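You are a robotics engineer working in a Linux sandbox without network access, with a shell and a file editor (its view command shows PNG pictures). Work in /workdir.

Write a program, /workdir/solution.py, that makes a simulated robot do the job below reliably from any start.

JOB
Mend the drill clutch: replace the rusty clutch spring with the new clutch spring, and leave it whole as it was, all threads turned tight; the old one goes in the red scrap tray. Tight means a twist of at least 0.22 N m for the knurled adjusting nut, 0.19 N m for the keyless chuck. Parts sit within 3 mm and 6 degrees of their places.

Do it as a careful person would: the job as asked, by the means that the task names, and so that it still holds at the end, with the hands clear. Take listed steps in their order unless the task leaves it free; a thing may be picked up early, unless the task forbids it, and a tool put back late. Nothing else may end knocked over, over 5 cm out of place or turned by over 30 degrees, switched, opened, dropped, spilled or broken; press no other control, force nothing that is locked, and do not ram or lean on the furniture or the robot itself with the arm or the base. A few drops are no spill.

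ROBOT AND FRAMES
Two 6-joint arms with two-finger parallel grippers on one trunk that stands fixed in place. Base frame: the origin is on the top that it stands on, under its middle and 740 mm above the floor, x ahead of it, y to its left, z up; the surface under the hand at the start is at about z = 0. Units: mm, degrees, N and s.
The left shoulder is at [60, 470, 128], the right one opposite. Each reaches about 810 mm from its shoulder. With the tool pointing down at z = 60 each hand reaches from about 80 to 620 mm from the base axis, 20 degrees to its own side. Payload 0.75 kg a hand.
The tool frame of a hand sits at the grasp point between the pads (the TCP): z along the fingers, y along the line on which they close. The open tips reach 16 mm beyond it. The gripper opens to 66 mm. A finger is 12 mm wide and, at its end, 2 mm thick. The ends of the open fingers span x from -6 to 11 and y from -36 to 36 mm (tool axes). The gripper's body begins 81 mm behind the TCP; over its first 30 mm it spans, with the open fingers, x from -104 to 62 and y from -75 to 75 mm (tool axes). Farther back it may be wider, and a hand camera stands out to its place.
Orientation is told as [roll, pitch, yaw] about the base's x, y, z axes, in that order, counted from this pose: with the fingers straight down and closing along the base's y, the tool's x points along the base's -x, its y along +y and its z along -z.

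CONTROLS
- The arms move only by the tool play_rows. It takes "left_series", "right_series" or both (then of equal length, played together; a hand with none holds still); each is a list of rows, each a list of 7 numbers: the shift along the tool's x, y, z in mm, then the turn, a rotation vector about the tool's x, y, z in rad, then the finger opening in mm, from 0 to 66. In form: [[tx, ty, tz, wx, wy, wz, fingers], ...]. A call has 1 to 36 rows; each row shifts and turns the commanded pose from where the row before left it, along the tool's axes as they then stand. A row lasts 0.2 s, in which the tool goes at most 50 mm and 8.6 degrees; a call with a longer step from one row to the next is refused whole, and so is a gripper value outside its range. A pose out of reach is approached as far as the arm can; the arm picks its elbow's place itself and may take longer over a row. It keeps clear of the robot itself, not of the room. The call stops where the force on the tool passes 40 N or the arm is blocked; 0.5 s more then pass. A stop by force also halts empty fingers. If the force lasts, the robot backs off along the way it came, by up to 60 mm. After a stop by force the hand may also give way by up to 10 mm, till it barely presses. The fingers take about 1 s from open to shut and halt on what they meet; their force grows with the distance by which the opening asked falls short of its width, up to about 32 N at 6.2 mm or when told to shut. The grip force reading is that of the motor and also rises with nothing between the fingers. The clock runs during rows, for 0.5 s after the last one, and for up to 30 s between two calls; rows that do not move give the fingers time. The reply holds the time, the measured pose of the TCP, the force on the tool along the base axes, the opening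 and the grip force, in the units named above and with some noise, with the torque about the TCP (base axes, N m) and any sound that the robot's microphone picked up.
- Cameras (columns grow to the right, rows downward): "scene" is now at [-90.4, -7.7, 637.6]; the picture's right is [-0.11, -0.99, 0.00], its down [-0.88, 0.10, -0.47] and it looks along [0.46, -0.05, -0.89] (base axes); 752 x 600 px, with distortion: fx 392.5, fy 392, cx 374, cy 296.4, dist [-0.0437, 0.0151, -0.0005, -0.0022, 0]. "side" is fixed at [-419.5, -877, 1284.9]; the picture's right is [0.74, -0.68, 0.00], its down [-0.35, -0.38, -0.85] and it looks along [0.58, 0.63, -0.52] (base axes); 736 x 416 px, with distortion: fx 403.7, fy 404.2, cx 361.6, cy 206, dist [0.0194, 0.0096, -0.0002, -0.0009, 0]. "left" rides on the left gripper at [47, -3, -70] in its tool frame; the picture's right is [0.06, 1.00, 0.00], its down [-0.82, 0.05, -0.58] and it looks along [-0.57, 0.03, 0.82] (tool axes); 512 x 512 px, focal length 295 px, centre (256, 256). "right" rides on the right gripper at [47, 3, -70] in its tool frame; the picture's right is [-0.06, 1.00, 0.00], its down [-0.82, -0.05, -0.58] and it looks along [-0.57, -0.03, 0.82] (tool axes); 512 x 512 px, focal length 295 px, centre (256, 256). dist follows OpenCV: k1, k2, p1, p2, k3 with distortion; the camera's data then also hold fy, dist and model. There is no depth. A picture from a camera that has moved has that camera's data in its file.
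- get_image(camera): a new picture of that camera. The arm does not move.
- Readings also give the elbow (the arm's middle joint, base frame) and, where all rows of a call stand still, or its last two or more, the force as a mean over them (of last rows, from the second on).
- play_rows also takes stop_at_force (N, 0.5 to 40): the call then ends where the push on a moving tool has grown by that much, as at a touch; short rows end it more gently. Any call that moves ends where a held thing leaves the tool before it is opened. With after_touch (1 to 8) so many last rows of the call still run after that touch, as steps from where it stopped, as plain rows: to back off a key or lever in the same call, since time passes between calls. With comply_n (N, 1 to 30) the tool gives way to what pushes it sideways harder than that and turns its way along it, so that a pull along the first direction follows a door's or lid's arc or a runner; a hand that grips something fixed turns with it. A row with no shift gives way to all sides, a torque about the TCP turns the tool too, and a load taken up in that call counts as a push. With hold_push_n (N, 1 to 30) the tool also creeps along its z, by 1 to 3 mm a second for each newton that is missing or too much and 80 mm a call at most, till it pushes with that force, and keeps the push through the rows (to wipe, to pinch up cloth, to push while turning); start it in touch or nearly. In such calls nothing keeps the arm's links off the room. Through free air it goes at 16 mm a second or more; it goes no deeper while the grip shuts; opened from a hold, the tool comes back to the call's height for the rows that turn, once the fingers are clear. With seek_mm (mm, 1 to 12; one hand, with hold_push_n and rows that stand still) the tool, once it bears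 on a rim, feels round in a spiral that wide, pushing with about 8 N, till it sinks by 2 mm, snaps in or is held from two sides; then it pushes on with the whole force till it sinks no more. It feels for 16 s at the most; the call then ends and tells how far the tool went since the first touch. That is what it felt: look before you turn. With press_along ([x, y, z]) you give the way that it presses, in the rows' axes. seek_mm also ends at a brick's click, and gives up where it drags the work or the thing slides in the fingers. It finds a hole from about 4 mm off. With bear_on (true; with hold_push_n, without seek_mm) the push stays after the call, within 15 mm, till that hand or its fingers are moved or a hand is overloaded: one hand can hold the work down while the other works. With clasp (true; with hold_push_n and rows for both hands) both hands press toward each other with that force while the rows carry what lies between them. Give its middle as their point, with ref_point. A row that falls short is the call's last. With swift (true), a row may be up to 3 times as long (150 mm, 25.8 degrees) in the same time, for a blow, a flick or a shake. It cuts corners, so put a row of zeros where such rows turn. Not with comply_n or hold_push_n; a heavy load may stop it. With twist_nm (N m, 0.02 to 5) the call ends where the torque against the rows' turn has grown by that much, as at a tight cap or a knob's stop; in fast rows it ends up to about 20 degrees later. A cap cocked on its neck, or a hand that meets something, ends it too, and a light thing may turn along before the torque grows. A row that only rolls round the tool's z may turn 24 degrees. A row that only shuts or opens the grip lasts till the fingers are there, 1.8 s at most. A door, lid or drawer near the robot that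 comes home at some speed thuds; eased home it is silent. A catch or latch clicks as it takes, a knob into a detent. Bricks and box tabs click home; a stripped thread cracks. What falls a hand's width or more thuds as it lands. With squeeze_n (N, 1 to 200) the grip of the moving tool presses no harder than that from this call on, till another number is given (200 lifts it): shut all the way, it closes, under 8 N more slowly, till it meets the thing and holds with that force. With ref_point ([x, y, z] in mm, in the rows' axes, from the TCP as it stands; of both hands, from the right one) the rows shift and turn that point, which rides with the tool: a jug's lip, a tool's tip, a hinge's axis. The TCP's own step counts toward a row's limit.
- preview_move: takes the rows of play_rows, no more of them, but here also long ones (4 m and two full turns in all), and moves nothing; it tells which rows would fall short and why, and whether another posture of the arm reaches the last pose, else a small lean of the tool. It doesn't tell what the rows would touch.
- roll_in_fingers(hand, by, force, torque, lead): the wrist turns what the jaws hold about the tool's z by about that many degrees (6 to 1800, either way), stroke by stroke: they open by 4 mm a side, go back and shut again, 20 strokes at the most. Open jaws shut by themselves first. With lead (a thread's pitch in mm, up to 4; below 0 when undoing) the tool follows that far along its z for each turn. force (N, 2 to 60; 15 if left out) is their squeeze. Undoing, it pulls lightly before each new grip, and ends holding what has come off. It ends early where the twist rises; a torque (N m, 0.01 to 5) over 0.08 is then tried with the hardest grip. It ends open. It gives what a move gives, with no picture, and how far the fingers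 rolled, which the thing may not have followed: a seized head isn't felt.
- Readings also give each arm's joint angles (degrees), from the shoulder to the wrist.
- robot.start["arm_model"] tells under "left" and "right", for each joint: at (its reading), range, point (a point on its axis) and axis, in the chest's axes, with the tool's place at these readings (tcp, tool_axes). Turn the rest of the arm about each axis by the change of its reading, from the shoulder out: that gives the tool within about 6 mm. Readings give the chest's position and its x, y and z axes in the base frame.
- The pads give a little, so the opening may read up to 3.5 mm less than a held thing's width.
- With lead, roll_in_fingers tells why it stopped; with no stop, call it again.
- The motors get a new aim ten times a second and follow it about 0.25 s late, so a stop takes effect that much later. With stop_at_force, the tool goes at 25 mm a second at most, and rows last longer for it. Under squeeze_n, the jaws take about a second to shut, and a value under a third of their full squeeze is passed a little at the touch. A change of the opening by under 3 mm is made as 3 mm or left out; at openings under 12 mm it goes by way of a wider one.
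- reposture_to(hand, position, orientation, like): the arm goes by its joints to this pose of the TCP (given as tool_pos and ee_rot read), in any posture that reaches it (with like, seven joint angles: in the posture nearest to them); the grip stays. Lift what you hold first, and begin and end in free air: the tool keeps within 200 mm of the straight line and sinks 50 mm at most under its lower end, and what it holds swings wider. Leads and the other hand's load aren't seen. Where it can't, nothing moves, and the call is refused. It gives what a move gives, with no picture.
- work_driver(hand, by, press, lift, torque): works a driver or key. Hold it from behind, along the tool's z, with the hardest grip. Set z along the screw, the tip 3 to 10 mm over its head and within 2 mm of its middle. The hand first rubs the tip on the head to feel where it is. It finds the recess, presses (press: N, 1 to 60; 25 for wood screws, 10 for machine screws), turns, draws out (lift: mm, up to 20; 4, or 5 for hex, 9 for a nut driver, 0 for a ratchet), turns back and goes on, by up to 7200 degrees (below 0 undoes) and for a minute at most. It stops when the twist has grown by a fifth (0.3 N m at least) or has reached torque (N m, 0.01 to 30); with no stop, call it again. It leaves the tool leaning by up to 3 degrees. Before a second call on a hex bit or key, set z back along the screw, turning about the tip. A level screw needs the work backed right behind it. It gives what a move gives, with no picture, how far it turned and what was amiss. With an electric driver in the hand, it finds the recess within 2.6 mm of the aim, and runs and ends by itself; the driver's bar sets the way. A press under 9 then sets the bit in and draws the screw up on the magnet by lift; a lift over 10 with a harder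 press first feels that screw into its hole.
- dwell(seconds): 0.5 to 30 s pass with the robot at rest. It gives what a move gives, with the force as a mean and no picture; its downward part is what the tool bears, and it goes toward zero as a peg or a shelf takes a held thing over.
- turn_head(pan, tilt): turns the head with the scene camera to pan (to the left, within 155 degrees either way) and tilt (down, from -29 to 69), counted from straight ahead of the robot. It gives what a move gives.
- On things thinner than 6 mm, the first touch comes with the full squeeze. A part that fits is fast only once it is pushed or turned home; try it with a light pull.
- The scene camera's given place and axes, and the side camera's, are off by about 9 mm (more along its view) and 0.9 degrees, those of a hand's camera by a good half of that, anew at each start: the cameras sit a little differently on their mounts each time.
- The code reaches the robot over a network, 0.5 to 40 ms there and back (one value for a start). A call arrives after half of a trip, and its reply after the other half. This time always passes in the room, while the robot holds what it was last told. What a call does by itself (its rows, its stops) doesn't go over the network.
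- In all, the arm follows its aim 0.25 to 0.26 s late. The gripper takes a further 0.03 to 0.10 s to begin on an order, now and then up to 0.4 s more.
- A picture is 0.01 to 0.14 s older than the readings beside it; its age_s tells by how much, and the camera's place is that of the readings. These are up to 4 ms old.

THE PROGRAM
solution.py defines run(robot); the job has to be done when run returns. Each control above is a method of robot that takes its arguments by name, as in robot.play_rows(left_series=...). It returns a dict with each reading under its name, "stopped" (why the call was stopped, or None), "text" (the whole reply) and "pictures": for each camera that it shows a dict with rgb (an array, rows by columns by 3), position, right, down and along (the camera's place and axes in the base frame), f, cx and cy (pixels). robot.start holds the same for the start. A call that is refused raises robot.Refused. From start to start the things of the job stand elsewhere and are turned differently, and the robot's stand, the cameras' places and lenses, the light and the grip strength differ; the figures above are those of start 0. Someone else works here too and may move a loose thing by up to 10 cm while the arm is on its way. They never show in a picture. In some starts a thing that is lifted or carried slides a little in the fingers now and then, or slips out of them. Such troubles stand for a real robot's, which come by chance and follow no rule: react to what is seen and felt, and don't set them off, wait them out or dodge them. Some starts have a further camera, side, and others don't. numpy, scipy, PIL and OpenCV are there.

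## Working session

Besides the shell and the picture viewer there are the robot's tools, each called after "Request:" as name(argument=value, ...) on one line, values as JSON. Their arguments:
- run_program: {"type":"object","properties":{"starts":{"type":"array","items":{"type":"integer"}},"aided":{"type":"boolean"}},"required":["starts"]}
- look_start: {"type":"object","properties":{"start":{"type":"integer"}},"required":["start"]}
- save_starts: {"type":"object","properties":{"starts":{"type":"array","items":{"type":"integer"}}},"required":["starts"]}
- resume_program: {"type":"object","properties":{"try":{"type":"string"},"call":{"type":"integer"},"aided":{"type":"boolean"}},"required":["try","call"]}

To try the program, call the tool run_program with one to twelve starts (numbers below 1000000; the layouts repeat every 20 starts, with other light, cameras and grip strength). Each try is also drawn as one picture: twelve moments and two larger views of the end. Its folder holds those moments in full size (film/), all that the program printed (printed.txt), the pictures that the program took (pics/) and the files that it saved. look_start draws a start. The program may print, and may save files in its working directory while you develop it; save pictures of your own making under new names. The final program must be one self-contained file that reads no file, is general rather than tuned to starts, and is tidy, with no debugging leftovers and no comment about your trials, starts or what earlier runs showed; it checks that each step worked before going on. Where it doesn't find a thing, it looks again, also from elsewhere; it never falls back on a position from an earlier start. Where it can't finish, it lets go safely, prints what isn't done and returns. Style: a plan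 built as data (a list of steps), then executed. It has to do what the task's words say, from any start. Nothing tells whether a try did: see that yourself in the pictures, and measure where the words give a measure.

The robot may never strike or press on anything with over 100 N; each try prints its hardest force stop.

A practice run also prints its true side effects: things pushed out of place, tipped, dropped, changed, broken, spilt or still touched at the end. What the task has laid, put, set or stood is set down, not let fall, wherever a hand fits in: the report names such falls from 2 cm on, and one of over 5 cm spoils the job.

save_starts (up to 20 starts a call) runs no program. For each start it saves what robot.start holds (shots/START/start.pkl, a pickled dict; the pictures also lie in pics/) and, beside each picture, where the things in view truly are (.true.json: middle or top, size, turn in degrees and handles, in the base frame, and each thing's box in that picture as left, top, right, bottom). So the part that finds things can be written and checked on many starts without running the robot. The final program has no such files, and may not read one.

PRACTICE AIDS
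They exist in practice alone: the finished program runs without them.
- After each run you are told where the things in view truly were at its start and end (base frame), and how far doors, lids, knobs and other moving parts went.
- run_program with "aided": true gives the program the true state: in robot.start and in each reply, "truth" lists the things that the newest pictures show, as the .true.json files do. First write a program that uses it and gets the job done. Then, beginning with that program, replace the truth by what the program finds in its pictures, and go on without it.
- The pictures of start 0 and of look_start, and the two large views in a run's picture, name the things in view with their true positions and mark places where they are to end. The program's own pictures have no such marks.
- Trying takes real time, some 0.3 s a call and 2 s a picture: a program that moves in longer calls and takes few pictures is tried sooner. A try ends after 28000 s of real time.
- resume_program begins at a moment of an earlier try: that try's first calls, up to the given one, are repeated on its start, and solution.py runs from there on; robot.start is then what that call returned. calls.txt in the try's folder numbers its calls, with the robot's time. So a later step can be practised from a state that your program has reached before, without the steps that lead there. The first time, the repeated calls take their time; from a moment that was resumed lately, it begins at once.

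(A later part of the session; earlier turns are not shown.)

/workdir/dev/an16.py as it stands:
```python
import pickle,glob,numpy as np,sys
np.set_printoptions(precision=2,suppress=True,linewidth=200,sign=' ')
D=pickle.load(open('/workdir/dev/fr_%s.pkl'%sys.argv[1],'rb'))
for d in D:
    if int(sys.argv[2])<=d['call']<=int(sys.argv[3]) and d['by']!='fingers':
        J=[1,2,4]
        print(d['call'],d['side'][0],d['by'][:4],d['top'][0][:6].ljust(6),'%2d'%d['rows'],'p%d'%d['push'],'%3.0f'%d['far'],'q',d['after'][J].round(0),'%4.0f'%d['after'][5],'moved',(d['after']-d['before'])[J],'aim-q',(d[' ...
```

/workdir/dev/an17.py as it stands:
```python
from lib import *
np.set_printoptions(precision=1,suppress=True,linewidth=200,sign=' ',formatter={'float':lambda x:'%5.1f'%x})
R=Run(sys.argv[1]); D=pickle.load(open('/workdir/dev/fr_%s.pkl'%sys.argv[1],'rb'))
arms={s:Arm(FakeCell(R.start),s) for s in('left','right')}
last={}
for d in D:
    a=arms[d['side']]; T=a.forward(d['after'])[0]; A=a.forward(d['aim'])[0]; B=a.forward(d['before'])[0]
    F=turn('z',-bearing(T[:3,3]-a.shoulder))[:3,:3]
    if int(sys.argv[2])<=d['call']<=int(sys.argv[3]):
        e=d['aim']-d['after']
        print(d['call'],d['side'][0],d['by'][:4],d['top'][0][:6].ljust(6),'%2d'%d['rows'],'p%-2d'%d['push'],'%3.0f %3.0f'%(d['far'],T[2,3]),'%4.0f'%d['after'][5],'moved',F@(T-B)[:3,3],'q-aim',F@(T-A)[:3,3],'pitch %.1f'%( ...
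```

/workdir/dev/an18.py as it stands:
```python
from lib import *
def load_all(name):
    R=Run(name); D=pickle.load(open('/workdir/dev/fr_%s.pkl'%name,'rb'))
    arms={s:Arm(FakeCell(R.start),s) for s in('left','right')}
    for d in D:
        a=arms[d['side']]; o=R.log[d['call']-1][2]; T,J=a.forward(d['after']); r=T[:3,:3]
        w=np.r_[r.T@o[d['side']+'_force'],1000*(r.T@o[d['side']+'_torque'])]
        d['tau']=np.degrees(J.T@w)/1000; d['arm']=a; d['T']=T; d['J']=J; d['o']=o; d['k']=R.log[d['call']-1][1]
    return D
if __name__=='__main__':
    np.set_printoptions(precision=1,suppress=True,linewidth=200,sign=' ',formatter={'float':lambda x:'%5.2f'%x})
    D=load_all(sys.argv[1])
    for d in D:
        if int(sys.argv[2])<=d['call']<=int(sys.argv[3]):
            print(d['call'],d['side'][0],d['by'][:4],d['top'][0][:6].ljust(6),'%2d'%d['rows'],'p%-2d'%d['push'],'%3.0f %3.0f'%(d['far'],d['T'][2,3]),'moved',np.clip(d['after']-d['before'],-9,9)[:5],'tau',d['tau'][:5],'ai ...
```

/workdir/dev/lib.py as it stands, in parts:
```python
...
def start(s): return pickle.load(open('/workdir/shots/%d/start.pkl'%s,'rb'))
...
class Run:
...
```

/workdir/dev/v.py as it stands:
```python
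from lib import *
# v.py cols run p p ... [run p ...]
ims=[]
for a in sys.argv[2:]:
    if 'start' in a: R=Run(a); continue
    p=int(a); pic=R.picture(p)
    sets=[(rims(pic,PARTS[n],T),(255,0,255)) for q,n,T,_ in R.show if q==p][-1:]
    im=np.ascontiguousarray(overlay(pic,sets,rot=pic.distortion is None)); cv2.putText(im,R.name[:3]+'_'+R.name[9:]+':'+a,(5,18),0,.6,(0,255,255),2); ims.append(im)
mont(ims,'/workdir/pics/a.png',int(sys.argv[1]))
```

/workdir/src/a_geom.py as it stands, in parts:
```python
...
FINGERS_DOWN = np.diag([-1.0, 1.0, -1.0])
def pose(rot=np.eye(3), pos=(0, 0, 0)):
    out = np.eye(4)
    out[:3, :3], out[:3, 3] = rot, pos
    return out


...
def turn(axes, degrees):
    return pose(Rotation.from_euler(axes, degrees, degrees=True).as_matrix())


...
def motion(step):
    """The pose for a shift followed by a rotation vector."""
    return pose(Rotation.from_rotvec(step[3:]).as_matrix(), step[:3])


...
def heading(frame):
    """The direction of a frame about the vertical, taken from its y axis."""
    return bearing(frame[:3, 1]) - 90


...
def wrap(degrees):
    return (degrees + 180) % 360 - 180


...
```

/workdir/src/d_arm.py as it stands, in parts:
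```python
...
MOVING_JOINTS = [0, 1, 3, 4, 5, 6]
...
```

```bash
cd /workdir/dev; python3 an16.py 022_start18 130 207; python3 an17.py 022_start18 180 207
```

```text
130 l move reach_  6 p0 382 q [  8.  93.  83.]   -4 moved [  1.1    9.08 -10.18] aim-q [-0.09 -0.22  0.14] sag [ 0.21 -0.13  0.12]  
132 l move settle  1 p0 381 q [  8.  93.  83.]   -4 moved [-0.02 -0.02  0.24] aim-q [-1.51 -0.81  0.28] sag [ 0.21 -0.13  0.12]  
133 l move settle  1 p0 381 q [  8.  93.  83.]   -4 moved [-0.06 -0.19  0.07] aim-q [-1.51 -0.56  0.01] sag [ 0.15 -0.14  0.1 ]  
135 l move lift_o  8 p0 383 q [  7.  84.  93.]   -5 moved [-0.69 -9.15  9.94] aim-q [-1.11 -1.19  0.67] sag [ 0.1  -0.08  0.07] rus 
137 l move travel  8 p0 526 q [  40.   31.  108.]   -4 moved [ 32.74 -53.11  14.96] aim-q [-0.17 -1.15  0.32] sag [ 0.1  -0.08  0.07] rus 
139 l move travel 17 p0 580 q [ 52.  30.  95.]   36 moved [ 12.62  -0.57 -12.58] aim-q [-0.98  0.14 -0.3 ] sag [ 0.1  -0.08  0.07] rus 
141 l move travel  5 p0 573 q [ 54.  32.  95.]   39 moved [ 1.87  2.05 -0.36] aim-q [ 0.47 -2.72  1.12] sag [ 0.1  -0.08  0.07] rus 
143 l move set_do  2 p0 572 q [ 56.  33.  94.]   38 moved [ 2.01  0.89 -1.09] aim-q [ 0.43 -2.44  0.97] sag [ 0.1  -0.08  0.07] rus 
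144 l move set_do  4 p2 571 q [ 58.  33.  94.]   38 moved [ 1.49 -0.01 -0.34] aim-q [ 0.26 -2.53  1.28] sag [ 0.1  -0.08  0.07] rus 
145 l rela set_do  1 p0 571 q [ 58.  33.  93.]   37 moved [ 0.08  0.36 -0.49] aim-q [-1.28 -1.03  0.6 ] sag [ 0.1  -0.08  0.07] rus 
147 l move set_do  4 p0 570 q [ 55.  32.  96.]   37 moved [-2.9  -1.17  2.63] aim-q [-1.94 -1.64  0.45] sag [ 0.1  -0.08  0.07]  
150 l move travel 22 p0 160 q [-36. 124.  96.]   -5 moved [-90.53  91.61   0.1 ] aim-q [-0.84 -0.08  0.75] sag [ 0.1  -0.08  0.07]  
152 l move travel  9 p0 164 q [-26. 149.  60.]   -4 moved [ 10.12  24.98 -35.43] aim-q [-0.32  0.32  0.18] sag [ 0.1  -0.08  0.07]  
155 l move settle  1 p0 162 q [-23. 151.  57.]   -4 moved [ 1.76  1.93 -3.99] aim-q [ 0.06  0.23 -0.33] sag [ 0.1  -0.08  0.07]  
156 l move settle  1 p0 162 q [-23. 151.  56.]   -4 moved [ 0.16  0.17 -0.31] aim-q [-0.52  0.12  0.01] sag [ 0.09 -0.02  0.  ]  
157 l move settle  1 p0 162 q [-23. 151.  56.]   -4 moved [ 0.02 -0.01  0.  ] aim-q [-0.77 -0.29  0.3 ] sag [ 0.02 -0.01  0.04]  
158 l move settle  1 p0 162 q [-23. 151.  56.]   -5 moved [-0.09 -0.01  0.  ] aim-q [-0.76 -0.22  0.34] sag [-0.06 -0.    0.09]  
160 l move pick_u  2 p0 163 q [-20. 153.  51.]   -5 moved [ 3.63  1.95 -5.71] aim-q [-0.24  0.23  0.13] sag [-0.1   0.01  0.13]  
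162 l move settle  1 p0 163 q [-19. 153.  49.]   -5 moved [ 0.97  0.33 -1.2 ] aim-q [-0.28  0.14  0.15] sag [-0.1   0.01  0.13]  
163 l move settle  1 p0 161 q [-19. 153.  50.]   -5 moved [ 0.05 -0.06  0.45] aim-q [-0.97 -0.26  0.24] sag [-0.17  0.01  0.21]  
164 l move settle  1 p0 162 q [-19. 153.  50.]   -5 moved [-0.2   0.07 -0.18] aim-q [-0.84 -0.1  -0.04] sag [-0.25  0.04  0.14]  
165 l move settle  1 p0 163 q [-19. 153.  49.]   -4 moved [-0.06 -0.05 -0.11] aim-q [-0.56 -0.27  0.21] sag [-0.25  0.04  0.12]  
167 l move pick_u  4 p0 162 q [-24. 150.  57.]   -6 moved [-5.06 -2.56  7.63] aim-q [-0.46 -0.8   0.11] sag [-0.24  0.05  0.15] new 
169 l move travel 16 p0 382 q [  8.  81.  96.]   -4 moved [ 31.8  -69.24  39.24] aim-q [-0.16 -1.03  0.49] sag [-0.24  0.05  0.15] new 
171 l move settle  1 p0 383 q [ 10.  80.  98.]   -4 moved [ 1.99 -1.27  1.88] aim-q [-0.02 -1.18  0.59] sag [-0.24  0.05  0.15] new 
172 l move settle  1 p0 384 q [ 10.  80.  98.]   -4 moved [ 0.21 -0.15 -0.05] aim-q [-0.11 -1.13  0.58] sag [-0.12 -0.05  0.2 ] new 
173 l move settle  1 p0 384 q [ 10.  79.  99.]   -4 moved [ 0.17 -0.29  0.44] aim-q [-0.23 -0.82  0.25] sag [-0.07 -0.09  0.28] new 
174 l move settle  1 p0 383 q [ 10.  80.  98.]   -4 moved [ 0.02  0.38 -0.19] aim-q [-1.15 -0.26 -0.01] sag [-0.08 -0.04  0.19] new 
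176 l move settle  1 p0 385 q [ 11.  79.  99.]   -4 moved [ 0.58 -0.76  0.56] aim-q [-0.13 -1.14  0.45] sag [-0.09 -0.11  0.18] new 
177 l move settle  1 p0 385 q [ 11.  79.  99.]   -4 moved [ 0.06 -0.08  0.03] aim-q [-0.17 -0.89  0.15] sag [-0.06 -0.14  0.17] new 
178 l move put_on 12 p2 385 q [ 12.  88.  89.]   -4 moved [ 0.85  9.12 -9.96] aim-q [ 0.01 -0.26  0.19] sag [-0.05 -0.14  0.16] new 
179 l rela put_on  1 p0 385 q [ 12.  88.  89.]   -4 moved [-0.06  0.09 -0.12] aim-q [-0.83 -0.71  0.32] sag [-0.05 -0.14  0.16] new 
183 l move travel 15 p0 226 q [-23. 114.  92.]   -4 moved [-34.59  26.23   3.32] aim-q [-1.71  0.77  0.32] sag [-0.05 -0.14  0.16]  
185 l move travel 15 p0 282 q [ -2. 127.  58.]  -62 moved [ 20.98  12.95 -34.03] aim-q [-0.69  1.02 -0.5 ] sag [-0.05 -0.14  0.16]  
188 l move settle  1 p0 285 q [   1.  128.   55.]  -62 moved [ 2.39  0.67 -3.11] aim-q [-1.17  1.4  -0.45] sag [-0.05 -0.14  0.16]  
189 l move settle  1 p0 283 q [   0.  129.   55.]  -62 moved [-0.27  0.73 -0.51] aim-q [-2.29  1.19 -0.08] sag [-0.42  0.38  0.02]  
190 l move settle  1 p0 281 q [   0.  129.   55.]  -62 moved [-0.07  0.24 -0.04] aim-q [-2.4   1.17  0.35] sag [-0.6   0.6   0.06]  
191 l move settle  1 p0 279 q [ -0. 129.  55.]  -62 moved [-0.36  0.3   0.06] aim-q [-2.05  0.87  0.38] sag [-0.6   0.6   0.11]  
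193 l move pick_u  2 p0 279 q [   2.  130.   51.]  -63 moved [ 2.16  1.3  -3.36] aim-q [-0.84  0.94 -0.32] sag [-0.6   0.6   0.15]  
195 l move settle  1 p0 279 q [   3.  131.   50.]  -62 moved [ 0.8   0.26 -1.15] aim-q [-0.83  0.87 -0.17] sag [-0.6   0.6   0.15]  
197 l move pick_u  4 p0 279 q [   0.  129.   56.]  -63 moved [-3.14 -2.11  5.61] aim-q [-2.03  0.05  0.05] sag [-0.6   0.6   0.11] adj 
199 l move travel 18 p0 381 q [  7.  83.  95.]   -4 moved [  7.08 -46.    39.17] aim-q [-0.54 -0.06 -0.07] sag [-0.6   0.6   0.11] adj 
201 l move settle  1 p0 381 q [  7.  85.  93.]   -4 moved [-0.29  1.96 -2.18] aim-q [-2.03  0.68 -0.45] sag [-0.6   0.6   0.11] adj 
202 l move settle  1 p0 381 q [  7.  85.  92.]   -4 moved [-0.08  0.38 -0.59] aim-q [-0.5   0.1   0.02] sag [-0.56  0.6  -0.01] adj 
204 l move put_on  6 p2 378 q [  7.  90.  88.]   -4 moved [ 0.26  4.87 -4.42] aim-q [-0.28 -0.17 -0.18] sag [-0.49  0.5   0.07] adj 
205 l rela put_on  1 p0 378 q [  7.  90.  88.]   -4 moved [ 0.01  0.04 -0.05] aim-q [-1.33 -0.02  0.16] sag [-0.49  0.5   0.07] adj 
180 l fing open_f  1 p0  385 161   -4 moved [  0.1  -0.4   0.1] q-aim [ -1.4   1.1  -9.0] pitch -1.2 F [  0.6  -0.3  -1.5]  
182 l fing pick_u  1 p0  385 162   -4 moved [  0.1  -0.1   0.2] q-aim [ -1.3   1.0  -8.8] pitch -1.2 F [  1.3   0.3  -2.1]  
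183 l move travel 15 p0  226 221   -4 moved [  0.7 312.3  59.6] q-aim [  6.7   1.1  -2.8] pitch -0.6 F [  6.5   0.5   2.0]  
185 l move travel 15 p0  282  57  -62 moved [ 56.6  -5.6 -164.0] q-aim [  4.1  -2.7   0.9] pitch -0.2 F [  0.7  -0.4   3.0]  
187 l fing open_f  1 p0  282  56  -62 moved [  0.0   1.6  -0.8] q-aim [  4.1  -1.2   0.1] pitch -0.3 F [  0.1  -0.4   3.3]  
188 l move settle  1 p0  285  41  -62 moved [  3.0   0.3 -15.2] q-aim [  6.1  -1.9  -0.2] pitch -0.2 F [  2.1   0.6   3.9]  
189 l move settle  1 p0  283  39  -62 moved [ -2.8   0.5  -1.6] q-aim [  4.3  -1.9  -6.5] pitch -1.2 F [  8.9  -1.0  -1.6]  
190 l move settle  1 p0  281  39  -62 moved [ -1.4   0.5  -0.6] q-aim [  5.5  -1.8  -7.2] pitch -0.9 F [  6.5  -0.7  -3.2]  
191 l move settle  1 p0  279  40  -62 moved [ -1.7   0.0   0.6] q-aim [  4.1  -1.8  -6.6] pitch -0.8 F [  7.6  -0.1  -3.7]  
193 l move pick_u  2 p0  279  23  -63 moved [ -0.9   0.9 -16.1] q-aim [  4.0  -1.3  -0.5] pitch -0.2 F [  1.4  -0.3   4.4]  
195 l move settle  1 p0  279  18  -62 moved [  0.7  -1.2  -5.1] q-aim [  4.0   0.0  -0.9] pitch -0.1 F [  0.8   0.1   4.1]  
196 l fing close_  1 p0  279  17  -63 moved [ -0.5  -0.3  -1.4] q-aim [  3.4  -0.2  -2.3] pitch -0.4 F [  4.4  -0.3   8.1]  
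197 l move pick_u  4 p0  279  41  -63 moved [  0.6  -0.1  24.5] q-aim [ -2.4  -0.1  -9.7] pitch -1.9 F [  0.1   0.9  -8.4] adj 
199 l move travel 18 p0  381 220   -4 moved [213.7 -223.8 179.1] q-aim [  0.4   0.4  -3.9] pitch -0.7 F [-10.5   0.6  -6.5] adj 
201 l move settle  1 p0  381 212   -4 moved [  0.2   1.7  -8.4] q-aim [  4.0  -1.3  -9.9] pitch -1.8 F [ 11.9   0.3   1.9] adj 
202 l move settle  1 p0  381 211   -4 moved [  0.5  -1.2  -1.5] q-aim [  1.1   1.5  -2.8] pitch -0.4 F [ -1.5   0.3   1.3] adj 
204 l move put_on  6 p2  378 184   -4 moved [ -3.2   1.3 -27.0] q-aim [ -1.0   0.6  -2.6] pitch -0.6 F [  2.3  -0.6   2.5] adj 
205 l rela put_on  1 p0  378 183   -4 moved [  0.0   0.3  -0.3] q-aim [  1.8   0.2  -8.9] pitch -1.2 F [  7.2  -0.2  -0.3] adj 
206 l fing open_f  1 p0  377 182   -5 moved [ -1.4   1.3  -1.5] q-aim [  0.4   1.4 -10.4] pitch -1.4 F [ 11.4   0.1   2.9]  
```

```bash
cd /workdir/dev; python3 - <<'EOF'
from an18 import *
D=load_all('022_start18')
for d in D:
    if 176<=d['call']<=206:
        o=d['o']; raw=np.array(o['left_joint angles'])
        print(d['call'],d['by'][:4],'raw-mine',(raw[MOVING_JOINTS]*d['arm'].signs-d['after']).round(2),raw[2],'aim-q',(d['aim']-d['after']).round(2),[l[:100] for l in o['text'].split('\n') if not l.startswith(('left_','right_','chest','clock','head','left joints','right joints'))])
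d=[d for d in D if d['call']==183][0]
print(np.array(d['k']['left_series']).round(3))
print(d['o']['text'])
EOF
```

```text
176 move raw-mine [-0.02  0.03 -0.06  0.04  0.07 -0.06] 0.0 aim-q [ 0.08 -0.13 -1.14  0.12  0.45  0.87] []
177 move raw-mine [-0.05  0.08 -0.09 -0.06  0.04 -0.06] 0.0 aim-q [ 0.08 -0.17 -0.89  0.42  0.15  0.86] []
178 move raw-mine [-0.02  0.02 -0.   -0.04  0.    0.03] 0.0 aim-q [-0.07  0.01 -0.26  0.17  0.19  0.87] []
179 rela raw-mine [-0.02  0.08 -0.09  0.06  0.13 -0.08] 0.0 aim-q [-0.14 -0.83 -0.71  0.18  0.32  0.69] []
180 fing raw-mine [-0.    0.07 -0.06  0.07  0.09 -0.  ] 0.0 aim-q [-0.12 -0.84 -0.68  0.09  0.29  0.77] []
182 fing raw-mine [ 0.01 -0.04 -0.01 -0.05 -0.05 -0.01] 0.0 aim-q [-0.11 -0.85 -0.63  0.07  0.25  0.66] []
183 move raw-mine [-0.07 -0.05  0.05  0.03 -0.06  0.11] 0.0 aim-q [-0.4  -1.71  0.77 -0.12  0.32  1.23] []
185 move raw-mine [-0.01  0.07  0.01  0.04 -0.03  0.03] 0.0 aim-q [ 0.55 -0.69  1.02 -0.02 -0.5   0.48] []
187 fing raw-mine [ 0.03  0.01  0.    0.08  0.04 -0.08] 0.0 aim-q [ 0.19 -0.85  1.02 -0.09 -0.43  0.37] []
188 move raw-mine [-0.03  0.01 -0.07  0.05  0.04  0.08] 0.0 aim-q [ 0.33 -1.17  1.4  -0.1  -0.45  0.53] []
189 move raw-mine [-0.1  -0.02 -0.   -0.05 -0.05  0.11] 0.0 aim-q [ 0.26 -2.29  1.19 -0.22 -0.08  0.65] []
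190 move raw-mine [ 0.03 -0.04 -0.04  0.01 -0.01  0.04] 0.0 aim-q [ 0.23 -2.4   1.17 -0.24  0.35  0.68] []
191 move raw-mine [ 0.03  0.01 -0.04  0.01  0.04  0.04] 0.0 aim-q [ 0.2  -2.05  0.87 -0.28  0.38  0.69] []
193 move raw-mine [-0.08 -0.04 -0.04 -0.04 -0.    0.07] 0.0 aim-q [ 0.06 -0.84  0.94 -0.36 -0.32  0.83] []
195 move raw-mine [-0.05  0.05 -0.    0.02  0.05 -0.  ] 0.0 aim-q [-0.03 -0.83  0.87 -0.04 -0.17  0.56] []
196 fing raw-mine [-0.09 -0.02 -0.01  0.05 -0.03  0.04] 0.0 aim-q [-0.07 -1.11  0.85 -0.2  -0.15  0.81] []
197 move raw-mine [-0.01 -0.08 -0.    0.1   0.06  0.05] 0.0 aim-q [ 0.11 -2.03  0.05  0.16  0.05  0.27] []
199 move raw-mine [-0.07  0.04 -0.    0.   -0.01  0.09] 0.0 aim-q [-0.01 -0.54 -0.06  0.08 -0.07  1.14] []
201 move raw-mine [-0.05  0.03 -0.16  0.06  0.07  0.08] 0.0 aim-q [ 0.2  -2.03  0.68  0.   -0.45  1.02] []
202 move raw-mine [ 0.01  0.01 -0.15  0.04  0.06  0.02] 0.0 aim-q [-0.14 -0.5   0.1   0.17  0.02  0.95] []
204 move raw-mine [-0.    0.05 -0.11  0.01 -0.02 -0.06] 0.0 aim-q [-0.19 -0.28 -0.17 -0.17 -0.18  1.28] []
205 rela raw-mine [-0.03  0.04 -0.06 -0.05  0.03  0.07] 0.0 aim-q [ 0.02 -1.33 -0.02  0.09  0.16  0.52] []
206 fing raw-mine [-0.06  0.04 -0.09  0.08  0.05 -0.  ] 0.0 aim-q [-0.21 -1.23 -0.46  0.02  0.29  0.75] []
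[[  3.76  -0.76 -27.43   0.    -0.02   0.01  66.  ]
 [  3.11  -0.35 -20.1   -0.    -0.     0.    66.  ]
 [  1.38  -0.18 -15.78   0.     0.01   0.    66.  ]
 [ 20.68  31.55   3.38   0.01  -0.01  -0.09  66.  ]
 [ 17.81  29.11   2.69   0.01  -0.01  -0.09  66.  ]
 [ 17.63  27.89   2.58   0.01  -0.01  -0.09  66.  ]
 [ 17.46  26.67   2.46   0.01  -0.01  -0.09  66.  ]
 [ 17.29  25.45   2.34   0.01  -0.01  -0.09  66.  ]
 [ 17.12  24.23   2.22   0.01  -0.01  -0.09  66.  ]
 [ 16.96  23.01   2.1    0.01  -0.01  -0.09  66.  ]
 [ 16.81  21.78   1.97   0.01  -0.01  -0.09  66.  ]
 [ 16.9   20.53   1.85   0.    -0.01  -0.09  66.  ]
 [ 17.    19.25   1.74   0.    -0.    -0.09  66.  ]
 [ 16.87  17.98   1.66   0.    -0.    -0.09  66.  ]
 [  0.     0.     0.     0.     0.     0.    66.  ]]
clock: 293.1
left_tool_pos: [276.9, 408.0, 221.1]
left_ee_rot: [-0.2, 3.6, -19.4]
left_force: [6.4, -1.3, 2.0]
left_torque: [-0.08, -0.18, 0.02]
left_width: 66.0
left_grip_force: 0.1
left_joint angles: [16.0, -22.9, 0.0, 114.3, 0.0, 92.2, -3.4]
left_elbow: [1.0, 486.9, 428.1]
right_tool_pos: [301.3, -470.1, 324.9]
right_ee_rot: [-0.1, 0.6, -0.2]
right_force: [0.2, -0.6, 0.7]
right_torque: [0.02, 0.03, 0.05]
right_width: 66.0
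right_grip_force: 0.1
right_joint angles: [0.1, -19.0, 0.0, 90.9, -0.1, 108.9, 0.2]
right_elbow: [19.0, -470.1, 431.0]
left joints allow a turn about the tool's z of: [170.0, -170.0]
chest position: [-0.1, -0.2, 128.1]
chest axes: [[1.0, 0.0, 0.0], [0.0, 1.0, 0.0], [0.0, 0.0, 1.0]]
head pan, tilt: [26.7, 68.8]
```

```bash
cd /workdir/dev; python3 - <<'EOF'
from an18 import *
for run in '022_start18','022_start13','022_start8':
    D=load_all(run); print(run)
    print(' '.join('%d%s%s:%.1f'%(d['call'],d['side'][0],d['by'][0],(d['aim']-d['after'])[5]) for d in D if d['by']!='fingers' and d['call']<150))
R=Run('022_start18')
for i,(n,k,o) in enumerate(R.log[:200]):
    if n=='reposture_to': print(i+1,k,o['left_tool_pos'],o['left_ee_rot'],o['text'][-300:] if i<5 else '')
print(R.start['arm_model']['left'])
EOF
```

```text
022_start18
2lm:-0.2 4lm:-0.3 6lm:-0.3 8lm:0.4 10lm:-0.3 13lm:-0.2 15lm:-0.3 16lm:0.0 17lm:-0.2 19lm:-0.1 20lm:0.2 21lm:0.2 22lm:0.2 24lr:-0.2 25lm:0.2 27lr:0.9 29lr:-0.2 30lm:0.1 32lr:0.6 34lr:-0.1 36lr:0.9 38lr:-0.2 40lr:1.0 42lr:-0.1 44lr:0.8 45lm:0.4 46lm:0.4 47lm:0.2 49lm:0.1 50lm:0.0 51lr:0.1 53lm:0.7 56lm:0.2 58lm:0.3 59lm:0.1 61lm:0.2 62lm:0.3 63lm:0.4 64lm:0.4 66lm:0.7 67lm:0.0 69lm:0.7 70lm:0.3 71lr:0.5 73lm:-0.0 76lm:0.4 78lm:0.4 79lm:0.6 81lm:0.5 82lm:0.3 83lm:0.6 85lr:0.1 86lm:0.5 88lr:1.2 90lr:0.1 92lr:1.1 94lr:0.5 96lr:1.3 98lr:0.5 99lm:0.7 101lr:1.4 103lr:0.6 104lm:0.9 106lr:1.6 108lr:0.3 110lr:1.5 112lr:0.7 114lr:1.4 115lm:0.8 116lm:1.1 118lm:0.8 120lm:0.9 121lm:1.0 122lr:0.3 124lm:0.7 127lm:1.0 129lm:1.0 130lm:1.2 132lm:1.3 133lm:1.0 135lm:1.0 137lm:0.8 139lm:0.6 141lm:0.8 143lm:0.6 144lm:1.1 145lr:0.6 147lm:0.8
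022_start13
2rm:-0.5 4rm:0.0 6rm:-0.5 8rm:0.2 10rm:-0.1 13rm:-0.1 15rm:-0.2 17rm:0.1 18rm:0.2 19rm:-0.1 21rr:-0.3 22rm:0.0 23rm:-0.2 25rr:0.5 27rr:-0.2 28rm:-0.0 30rr:0.5 32rr:-0.3 34rr:0.4 36rr:-0.2 37rm:-0.0 38rm:-0.1 40rr:0.7 42rr:-0.3 43rm:-0.1 45rr:0.2 46rm:-0.2 47rm:-0.0 48rm:0.1 50rm:0.1 51rm:-0.2 52rm:-0.3 53rr:-0.0 55rm:-0.3 58rm:-0.2 60rm:-0.1 61rm:0.2 63rm:-0.2 64rm:-0.5 65rm:-0.4 66rm:-0.2 68rm:-0.2 69rm:0.2 71rm:0.2 72rm:0.3 73rr:-0.0 75rm:-0.4 78rm:-0.2 80rm:-0.5 81rm:0.1 83rm:-0.1 85rr:-0.9 86rm:-0.2 87rm:0.0 89rr:0.2 91rr:-0.7 92rm:-0.2 93rm:-0.0 95rr:0.3 97rr:-0.6 98rm:-0.2 99rm:0.0 101rr:0.4 103rr:-0.5 104rm:-0.2 106rr:0.4 108rr:-0.7 109rm:-0.4 111rr:0.0 113rr:-0.6 114rm:-0.2 116rr:0.1 118rr:-0.7 119rm:-0.5 120rm:-0.3 122rr:-0.1 123rm:-0.1 124rm:-0.1 125rm:-106.8 130rm:-0.1 132rm:0.1 134rm:0.2 136rm:0.1 138rm:-1.1 141rm:0.1 143rm:-1.6 146rm:-0.2 148rm:-1.9
022_start8
2rm:-0.4 4rm:0.7 6rm:0.0 8rm:0.6 10rm:-0.2 13rm:0.0 15rm:-0.1 17rm:-0.1 18rm:0.1 19rm:-0.1 20rm:-0.2 22rr:-0.3 23rm:-0.2 24rm:0.1 26rr:0.5 28rr:-0.6 30rr:0.5 32rr:-0.5 33rm:-0.1 35rr:0.2 37rr:-1.0 39rr:0.4 41rr:-0.5 42rm:-0.4 44rr:-0.0 45rm:-0.2 46rm:-0.2 47rm:-0.9 49rm:-0.5 50rm:-0.5 51rr:0.0 53rm:-0.3 56rm:-0.5 58rm:-0.2 60rm:-0.2 61rm:-0.5 62rm:-0.3 64rm:-0.4 65rm:-0.5 67rm:-0.5 68rm:-0.3 69rr:-0.1 71rm:-0.2 74rm:-0.3 76rm:-0.4 77rm:-0.4 78rm:-0.7 80rm:-0.7 81rm:-0.7 82rm:-0.7 84rr:-0.7 85rm:-0.4 87rr:0.3 89rr:-0.7 90rm:-0.6 92rr:0.3 94rr:-0.7 95rm:-0.2 97rr:0.5 99rr:-0.6 100rm:-0.5 102rr:0.7 104rr:-0.5 105rm:-0.2 107rr:0.4 109rr:-0.4 111rr:0.3 113rr:-0.2 114rm:0.2 116rr:0.6 117rm:-0.2 118rm:0.4 119rm:-0.2 121rm:-0.2 122rm:0.0 123rr:-0.0 125rm:0.1 128rm:-0.1 130rm:-0.3 132rm:-0.3 133rm:-0.1 135rm:-0.1 137rm:0.3 139rm:-0.1 141rm:-0.1 143rm:-0.1 144rm:-0.2 145rr:-0.2 147rm:0.1 149rm:-0.3
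1 {'hand': 'left', 'position': [285.1787198373224, 306.27125629267937, 393.1004989453536], 'orientation': [-0.06542936426245836, -0.27669770459755405, -0.0010429962990090144], 'like': [36.051912275655944, -6.7958050725433905, 0.0, 64.6213885114579, -0.10209223147243882, 121.9566590388825, 35.95593428402092]} [287.0, 304.6, 388.6] [0.5, 0.4, -0.1] ]
right_torque: [0.07, 0.06, 0.03]
right_width: 66.0
right_grip_force: 0.0
right_joint angles: [-0.1, -19.1, 0.0, 90.9, 0.0, 108.9, 0.1]
right_elbow: [17.9, -470.1, 431.0]
chest position: [-0.1, -0.2, 128.1]
chest axes: [[1.0, 0.0, 0.0], [0.0, 1.0, 0.0], [0.0, 0.0, 1.0]]
head pan, tilt: [26.7, 68.8]
{'at': [36.07, -6.18, 0.0, 64.98, -0.07, 121.9, 35.95], 'range': [[-175.0, 175.0], [-104.0, 70.0], [0.0, 0.0], [2.0, 178.0], [-175.0, 175.0], [-105.0, 126.0], [-175.0, 175.0]], 'point': [[60.0, 470.0, -48.0], [60.0, 470.0, 0.0], [60.0, 470.0, 0.0], [81.8, 454.2, 304.7], [220.0, 353.4, 408.3], [289.2, 303.1, 460.1], [288.2, 303.9, 355.4]], 'axis': [[0.0, 0.0, -1.0], [0.5888, 0.8083, 0.0], [0.0, 0.0, 0.0], [0.5888, 0.8083, 0.0], [-0.6914, 0.5036, -0.5181], [0.5883, 0.8086, 0.001], [0.0092, -0.0079, 0.9999]], 'slides': [False, False, False, False, False, False, False], 'tcp': [287.4, 304.7, 260.4], 'tool_axes': [[-1.0, 0.0007, 0.0084], [0.0008, 1.0, 0.0079], [-0.0084, 0.0079, -0.9999]]}
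```

```bash
cd /workdir/dev; head -c 900 ../runs/022_start18/calls.txt; python3 - <<'EOF'
from an18 import *
for run in '022_start18','022_start13','022_start8','022_start6':
    R=Run(run)
    for dec in 9,4,3,2:
        C={}; res=[]
        for n,k,o in R.log[:330]:
            if n=='reposture_to':
                T=turn('xyz',k['orientation'])@pose(FINGERS_DOWN); T[:3,3]=k['position']; C[k['hand']]=T
            if n=='play_rows':
                s='left' if 'left_series' in k else 'right'
                if o['stopped']: C.pop(s,None)
                if s not in C: continue
                for r in k[s+'_series']: C[s]=C[s]@motion(np.r_[np.round(r[:3],dec-1),np.round(r[3:6],dec)])
                M=turn('xyz',o[s+'_ee_rot'])@pose(FINGERS_DOWN); M[:3,3]=o[s+'_tool_pos']
                res.append([wrap(heading(C[s])-heading(M)),*(C[s]-M)[:3,3]])
        res=np.array(res); print(run,dec,len(res),res.mean(0),res.std(0))
EOF
```

```text
1 3.5 s reposture_to
2 7.2 s play_rows
3 7.2 s get_image
4 9.8 s play_rows
5 9.8 s get_image
6 14.0 s play_rows
7 14.0 s get_image
8 17.7 s play_rows
9 17.8 s get_image
10 20.6 s play_rows
11 20.6 s get_image
12 21.9 s play_rows
13 24.0 s play_rows
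14 24.0 s get_image
15 24.9 s play_rows
16 25.6 s play_rows
17 27.6 s play_rows
18 27.6 s get_image
19 28.6 s play_rows
20 29.4 s play_rows
21 30.1 s play_rows
22 30.9 s play_rows
23 31.6 s play_rows
24 34.0 s play_rows
25 34.7 s play_rows
26 36.3 s play_rows
27 40.2 s play_rows
28 41.1 s play_rows
29 45.1 s play_rows
30 45.8 s play_rows
31 47.4 s play_rows
32 51.5 s play_rows
33 52.4 s play_rows
34 56.3 s play_rows
35 58.0 s play_rows
36 61.9 s play_rows
37 63.0 s play_rows
38 66.9 s play_rows
39 68.1 s play_rows
40 72.0 s play_rows
41 73.1 s play_rows
42 77.0 s play_rows
43 78.7 s play_rows
44 82.6 s play_rows
45 83.9 s play_rows
46 84.8 s p022_start18 9 288 [ 0.52 -0.42 -1.2   5.86] [0.3  1.44 1.56 3.69]
022_start18 4 288 [ 0.57 -0.79 -1.07  5.92] [0.33 1.55 1.59 3.68]
022_start18 3 288 [-0.45  0.6  -2.47  5.96] [0.66 2.29 1.68 3.7 ]
022_start18 2 288 [ -0.89 -12.17   4.35  12.07] [ 5.79 12.74  6.96 10.1 ]
022_start13 9 114 [-0.06 -0.02  0.85 10.34] [0.27 1.31 1.75 5.87]
022_start13 4 114 [ 0.01  0.12  0.88 10.41] [0.27 1.41 1.76 5.88]
022_start13 3 114 [0.28 1.88 0.14 9.83] [0.44 2.45 1.67 5.75]
022_start13 2 114 [ 12.72 -25.53   7.3    6.67] [ 5.46 15.98 16.24  7.27]
022_start8 9 265 [-0.03  0.12  1.6   6.25] [0.48 1.45 1.85 5.24]
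022_start8 4 265 [-0.23  0.09  1.64  6.24] [0.53 1.42 1.94 5.24]
022_start8 3 265 [2.18 1.45 3.51 8.17] [1.37 3.78 3.92 5.35]
022_start8 2 265 [ 4.09  8.3   4.87 18.76] [ 2.38  5.95 11.35 10.37]
022_start6 9 273 [-0.16  0.6   0.21  8.4 ] [0.42 1.64 1.98 5.99]
022_start6 4 273 [-0.42  0.77  0.27  8.38] [0.5  2.08 1.97 5.91]
022_start6 3 273 [-0.77  1.18 -1.55  8.77] [0.67 3.45 3.03 6.33]
022_start6 2 273 [ -0.75 -16.99  -8.91  13.21] [ 3.7  11.78 12.15 16.21]
```

```bash
cd /workdir; grep " hold " runs/022_*/notes.txt | sed -E 's/ +/ /g; s/\[ /[/g; s/ \]/]/g; s/runs.022_//; s/.notes.txt//' | grep spring | cut -c1-110
```

```text
start0: 244.7 c141 p19 hold rusty spring 0.51 [2.1 0.1 22.4] change [1. 0.1 -1.7] -3.41
start0: 250.2 c145 p21 hold rusty spring 0.48 [1.6 0.2 23.] change [0.5 0.2 -0.6] 1.14
start0: 251.9 c147 p22 hold rusty spring 0.47 [1.8 0. 23.1] change [-0.2 0. -0.1] 0.67
start0: 295.3 c180 p33 hold new spring 0.71 [3. -0.1 19.6] change [-1. -0.1 0.6] 1.01
start0: 299.9 c182 p34 hold new spring 0.60 [2.6 0.1 20.2] change [0.4 0.1 -0.6] -0.73
start0: 301.0 c184 p35 hold new spring 0.59 [2.3 0.1 20.6] change [0.2 0.1 -0.3] -0.72
start1: 229.1 c126 p19 hold rusty spring 0.51 [1.6 0.3 22.7] change [1.4 0.3 -2.3] -3.39
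start1: 234.1 c130 p21 hold rusty spring 0.55 [2.5 0.3 22.] change [-0.9 0.3 0.8] 1.96
start1: 235.8 c132 p22 hold rusty spring 0.54 [2.5 0.3 22.] change [0. 0.3 -0.] -0.09
start1: 259.4 c152 p28 hold new spring 0.57 [1. 0. 19.5] change [0.9 0. -2.2] -0.00
start1: 263.1 c154 p29 hold new spring 0.57 [-0.1 -0.1 20.6] change [1.1 -0.1 -1.1] -2.05
start1: 264.8 c157 p30 hold new spring 0.58 [-0.1 0.2 20.3] change [-0. 0.2 0.3] -3.29
start18: 238.1 c136 p19 hold rusty spring 0.51 [2.6 -0. 23.8] change [1. -0. -3.3] -2.59
start18: 238.1 c136 p19 hold rusty spring 0.52 [13.6 0.2 34.3] change [-10. 0.2 -13.8] -14.67
start18: 245.4 c140 p21 hold rusty spring 0.16 [8.9 -0.4 28.5] change [6. -0.4 4.5] 4.03
start18: 245.4 c140 p21 hold rusty spring 0.45 [0.8 -0.2 35.7] change [12. -0.2 -4.6] 6.45
start18: 247.5 c142 p22 hold rusty spring 0.47 [-0.4 -0.1 37.3] change [1. -0.1 -1.7] -2.69
start18: 274.4 c168 p28 hold new spring 0.62 [3.5 -0. 23.3] change [0.7 -0. -3.] -1.92
start18: 278.4 c170 p29 hold new spring 0.60 [3.8 0.3 22.3] change [-0.3 0.3 1.] -2.67
start18: 281.7 c175 p30 hold new spring 0.56 [4.9 0.1 20.8] change [-1. 0.1 1.7] -0.67
start6: 286.6 c157 p24 hold rusty spring 0.50 [1.1 0.3 20.4] change [2. 0.3 -3.5] -2.00
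start6: 286.6 c157 p24 hold rusty spring 0.51 [0.6 0.3 20.3] change [2.4 0.3 -3.5] -6.78
start6: 292.0 c161 p26 hold rusty spring 0.51 [1.8 0.3 19.7] change [-1.1 0.3 0.7] 3.42
start6: 293.7 c163 p27 hold rusty spring 0.53 [1.8 0.3 19.7] change [0. 0.3 -0.] 2.00
start6: 322.2 c187 p33 hold new spring 0.64 [3.9 -0. 23.5] change [-0. -0. -2.] 2.72
start6: 326.1 c189 p34 hold new spring 0.60 [4.1 0.2 23.2] change [-0.2 0.2 0.3] 0.63
start6: 329.6 c194 p35 hold new spring 0.62 [4. 0.2 23.2] change [0. 0.2 -0.1] -0.00
start8: 232.5 c136 p19 hold rusty spring 0.50 [3.1 0.3 23.9] change [1.1 0.3 -2.] -2.63
start8: 237.1 c140 p21 hold rusty spring 0.50 [3. 0.4 23.9] change [0.1 0.4 -0.] 0.03
start8: 238.8 c142 p22 hold rusty spring 0.51 [3.6 0.2 23.3] change [-0.5 0.2 0.6] 0.67
start8: 280.4 c174 p33 hold new spring 0.60 [2.7 -0.1 21.9] change [3.2 -0.1 -2.7] -0.72
start8: 280.4 c174 p33 hold new spring 0.63 [1.5 0.6 28.1] change [6.8 0.6 -7.9] 4.76
start8: 284.5 c176 p34 hold new spring 0.62 [1.5 0.6 26.3] change [-0.8 0.6 1.6] -3.30
start8: 285.6 c178 p35 hold new spring 0.63 [1.5 1.2 25.9] change [-0.2 1.2 0.4] 0.00
```

```bash
cd /workdir/dev; python3 v.py 3 022_start18 19 21 22 022_start8 33 34 35; grep -E "TRUTH rusty|move" ../runs/022_start18/notes.txt | awk '$1>232 && $1<254' | sed -E 's/ +/ /g' | cut -c1-110;  grep -E "TRUTH clutch spring|move|fingers" ../runs/022_start8/notes.txt | awk '$1>274 && $1<292' | sed -E 's/ +/ /g' | cut -c1-110
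```

```text
 232.3 c130 p17 move left 6 [165.4 90.2 142.4] miss [ 1.3 -0. -1.6] [-0.2 -0.2 -0.1 -0. 0.2 1. ]
 233.3 c132 p18 move left 1 [165.8 91.2 142.6] miss [ 1.6 0.9 -1.4] [-0.2 -0.2 -0. 0. -0. 1.1]
 234.1 c133 p18 move left 1 [164. 89.7 144. ] miss [-0.2 -0.5 0. ] [ 0. -0.1 0.2 -0.1 -0.1 0.8]
 236.0 c134 p18 TRUTH rusty clutch spring [179.0, 100.0, 148.0] [140.0, 156.0] tilt 0 yaw -90.00
 238.1 c135 p18 TRUTH rusty clutch spring [180.0, 99.0, 201.0] [193.0, 209.0] tilt 0 yaw -91.00
 238.1 c135 p18 move left 8 [163.6 92.3 192.5] miss [ 0.6 -0.7 -2.5] [-0. -0.2 -0.2 -0. 0.3 1. ]
 241.0 c137 p19 TRUTH rusty clutch spring [179.0, -52.0, 207.0] [197.0, 217.0] tilt 5 yaw -96.00
 241.0 c137 p19 move left 8 [166.6 -50.4 183.9] miss [-1.3 -0.2 -0.7] [ 0.1 -0.1 -0. -0.1 -0. 0.8]
 245.4 c139 p20 TRUTH rusty clutch spring [198.0, -103.0, 93.0] [81.0, 105.0] tilt 12 yaw -52.00
 245.4 c139 p20 move left 17 [ 178.6 -107.1 72.3] miss [-4.4 -2.1 -1.7] [ 0.5 -0.8 1.3 0. -0.7 0.4]
 247.5 c141 p21 TRUTH rusty clutch spring [185.0, -99.0, 60.0] [50.0, 70.0] tilt 6 yaw -52.00
 247.5 c141 p21 move left 5 [ 177.7 -108.1 36.8] miss [-5.3 -0.1 -2.2] [ 0.6 0.6 -1.6 0.2 0.8 0.8]
 248.9 c143 p22 TRUTH rusty clutch spring [185.0, -97.0, 36.0] [25.0, 46.0] tilt 8 yaw -52.00
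 248.9 c143 p22 move left 2 [ 177.6 -106.9 11. ] miss [-2.4 -0.4 -1. ] [ 0.2 0.6 -1.3 -0.1 0.9 0.8]
 250.2 c144 p22 TRUTH rusty clutch spring [185.0, -96.0, 21.0] [10.0, 31.0] tilt 7 yaw -52.00
 250.2 c144 p22 move left 4 [ 177.3 -105.2 -4.2] miss [-2.7 1.3 -7.2] [ 0.2 0.1 -1.6 -0.1 1. 0.9]
 251.0 c145 p22 TRUTH rusty clutch spring [183.0, -96.0, 18.0] [7.0, 29.0] tilt 7 yaw -53.00
 251.9 c146 p22 TRUTH rusty clutch spring [182.0, -97.0, 12.0] [4.0, 20.0] tilt 0 yaw -51.00
 253.2 c147 p22 move left 4 [ 175. -105. 49.5] miss [-2.3 0.3 0.7] [ 0.2 0.3 -0.5 0.1 0.1 0.6]
 274.2 c166 p30 fingers 52 52.00 [396.2 128.9 43.8]
 274.9 c167 p30 move left 1 [397.9 131.2 31.3] miss [0.1 0.9 1.1] [-0.2 0.1 0.1 -0.2 -0.4 0.3]
 276.6 c169 p31 move left 4 [397.9 130.3 11.7] miss [ 0.4 -0.9 0.5] [ 0.1 -0.2 0.4 0.2 -0.4 -0. ]
 277.6 c171 p32 move left 1 [397.6 130.4 10. ] miss [-0. -0.2 0.7] [-0. -0. 0.3 0. -0.4 0.4]
 279.1 c172 p32 TRUTH clutch spring [406.0, 95.0, 12.0] [4.0, 20.0] tilt 0 yaw -116.00
 279.1 c172 p32 fingers 0 31.00 [396.6 129.4 7.9]
 280.4 c173 p32 TRUTH clutch spring [404.0, 96.0, 38.0] [30.0, 46.0] tilt 0 yaw -116.00
 280.4 c173 p32 move left 4 [393.6 132.2 29.6] miss [-1.3 -0. 0.5] [ 0. 0.3 -0.4 -0.5 0.3 0.7]
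 284.5 c175 p33 TRUTH clutch spring [276.0, -94.0, 213.0] [203.0, 223.0] tilt 5 yaw -123.00
 284.5 c175 p33 move left 15 [275.4 -70.8 196.9] miss [-2.9 -0.5 -0.1] [ 0.3 -0.2 0.4 0.2 -0.6 -0. ]
 285.6 c177 p34 TRUTH clutch spring [280.0, -96.0, 205.0] [196.0, 214.0] tilt 2 yaw -122.00
 285.6 c177 p34 move left 1 [278.7 -70.4 190.1] miss [ 0.4 -0.1 -0.9] [-0. 0.1 -0.3 0. 0.3 0.1]
 288.8 c179 p35 TRUTH clutch spring [280.0, -99.0, 164.0] [154.0, 174.0] tilt 5 yaw -123.00
 288.8 c179 p35 move left 12 [279.1 -73.6 149.8] miss [ 0.8 -3.4 10.8] [ 0.1 0.7 0.2 0.2 0.8 -0.1]
 290.1 c180 p35 TRUTH clutch spring [280.0, -99.0, 148.0] [140.0, 157.0] tilt 1 yaw -123.00
 290.1 c180 p35 move left 4 [279. -73.3 133.9] miss [ 0.7 -3.1 -5.1] [ 0.1 -0.8 0.4 0. 0.5 -0.1]
 290.8 c181 p35 TRUTH clutch spring [280.0, -99.0, 149.0] [140.0, 157.0] tilt 1 yaw -123.00
 291.9 c182 p35 TRUTH clutch spring [280.0, -99.0, 148.0] [140.0, 156.0] tilt 0 yaw -123.00
 291.9 c182 p35 fingers 52 51.90 [277.8 -71.2 143.9]
```

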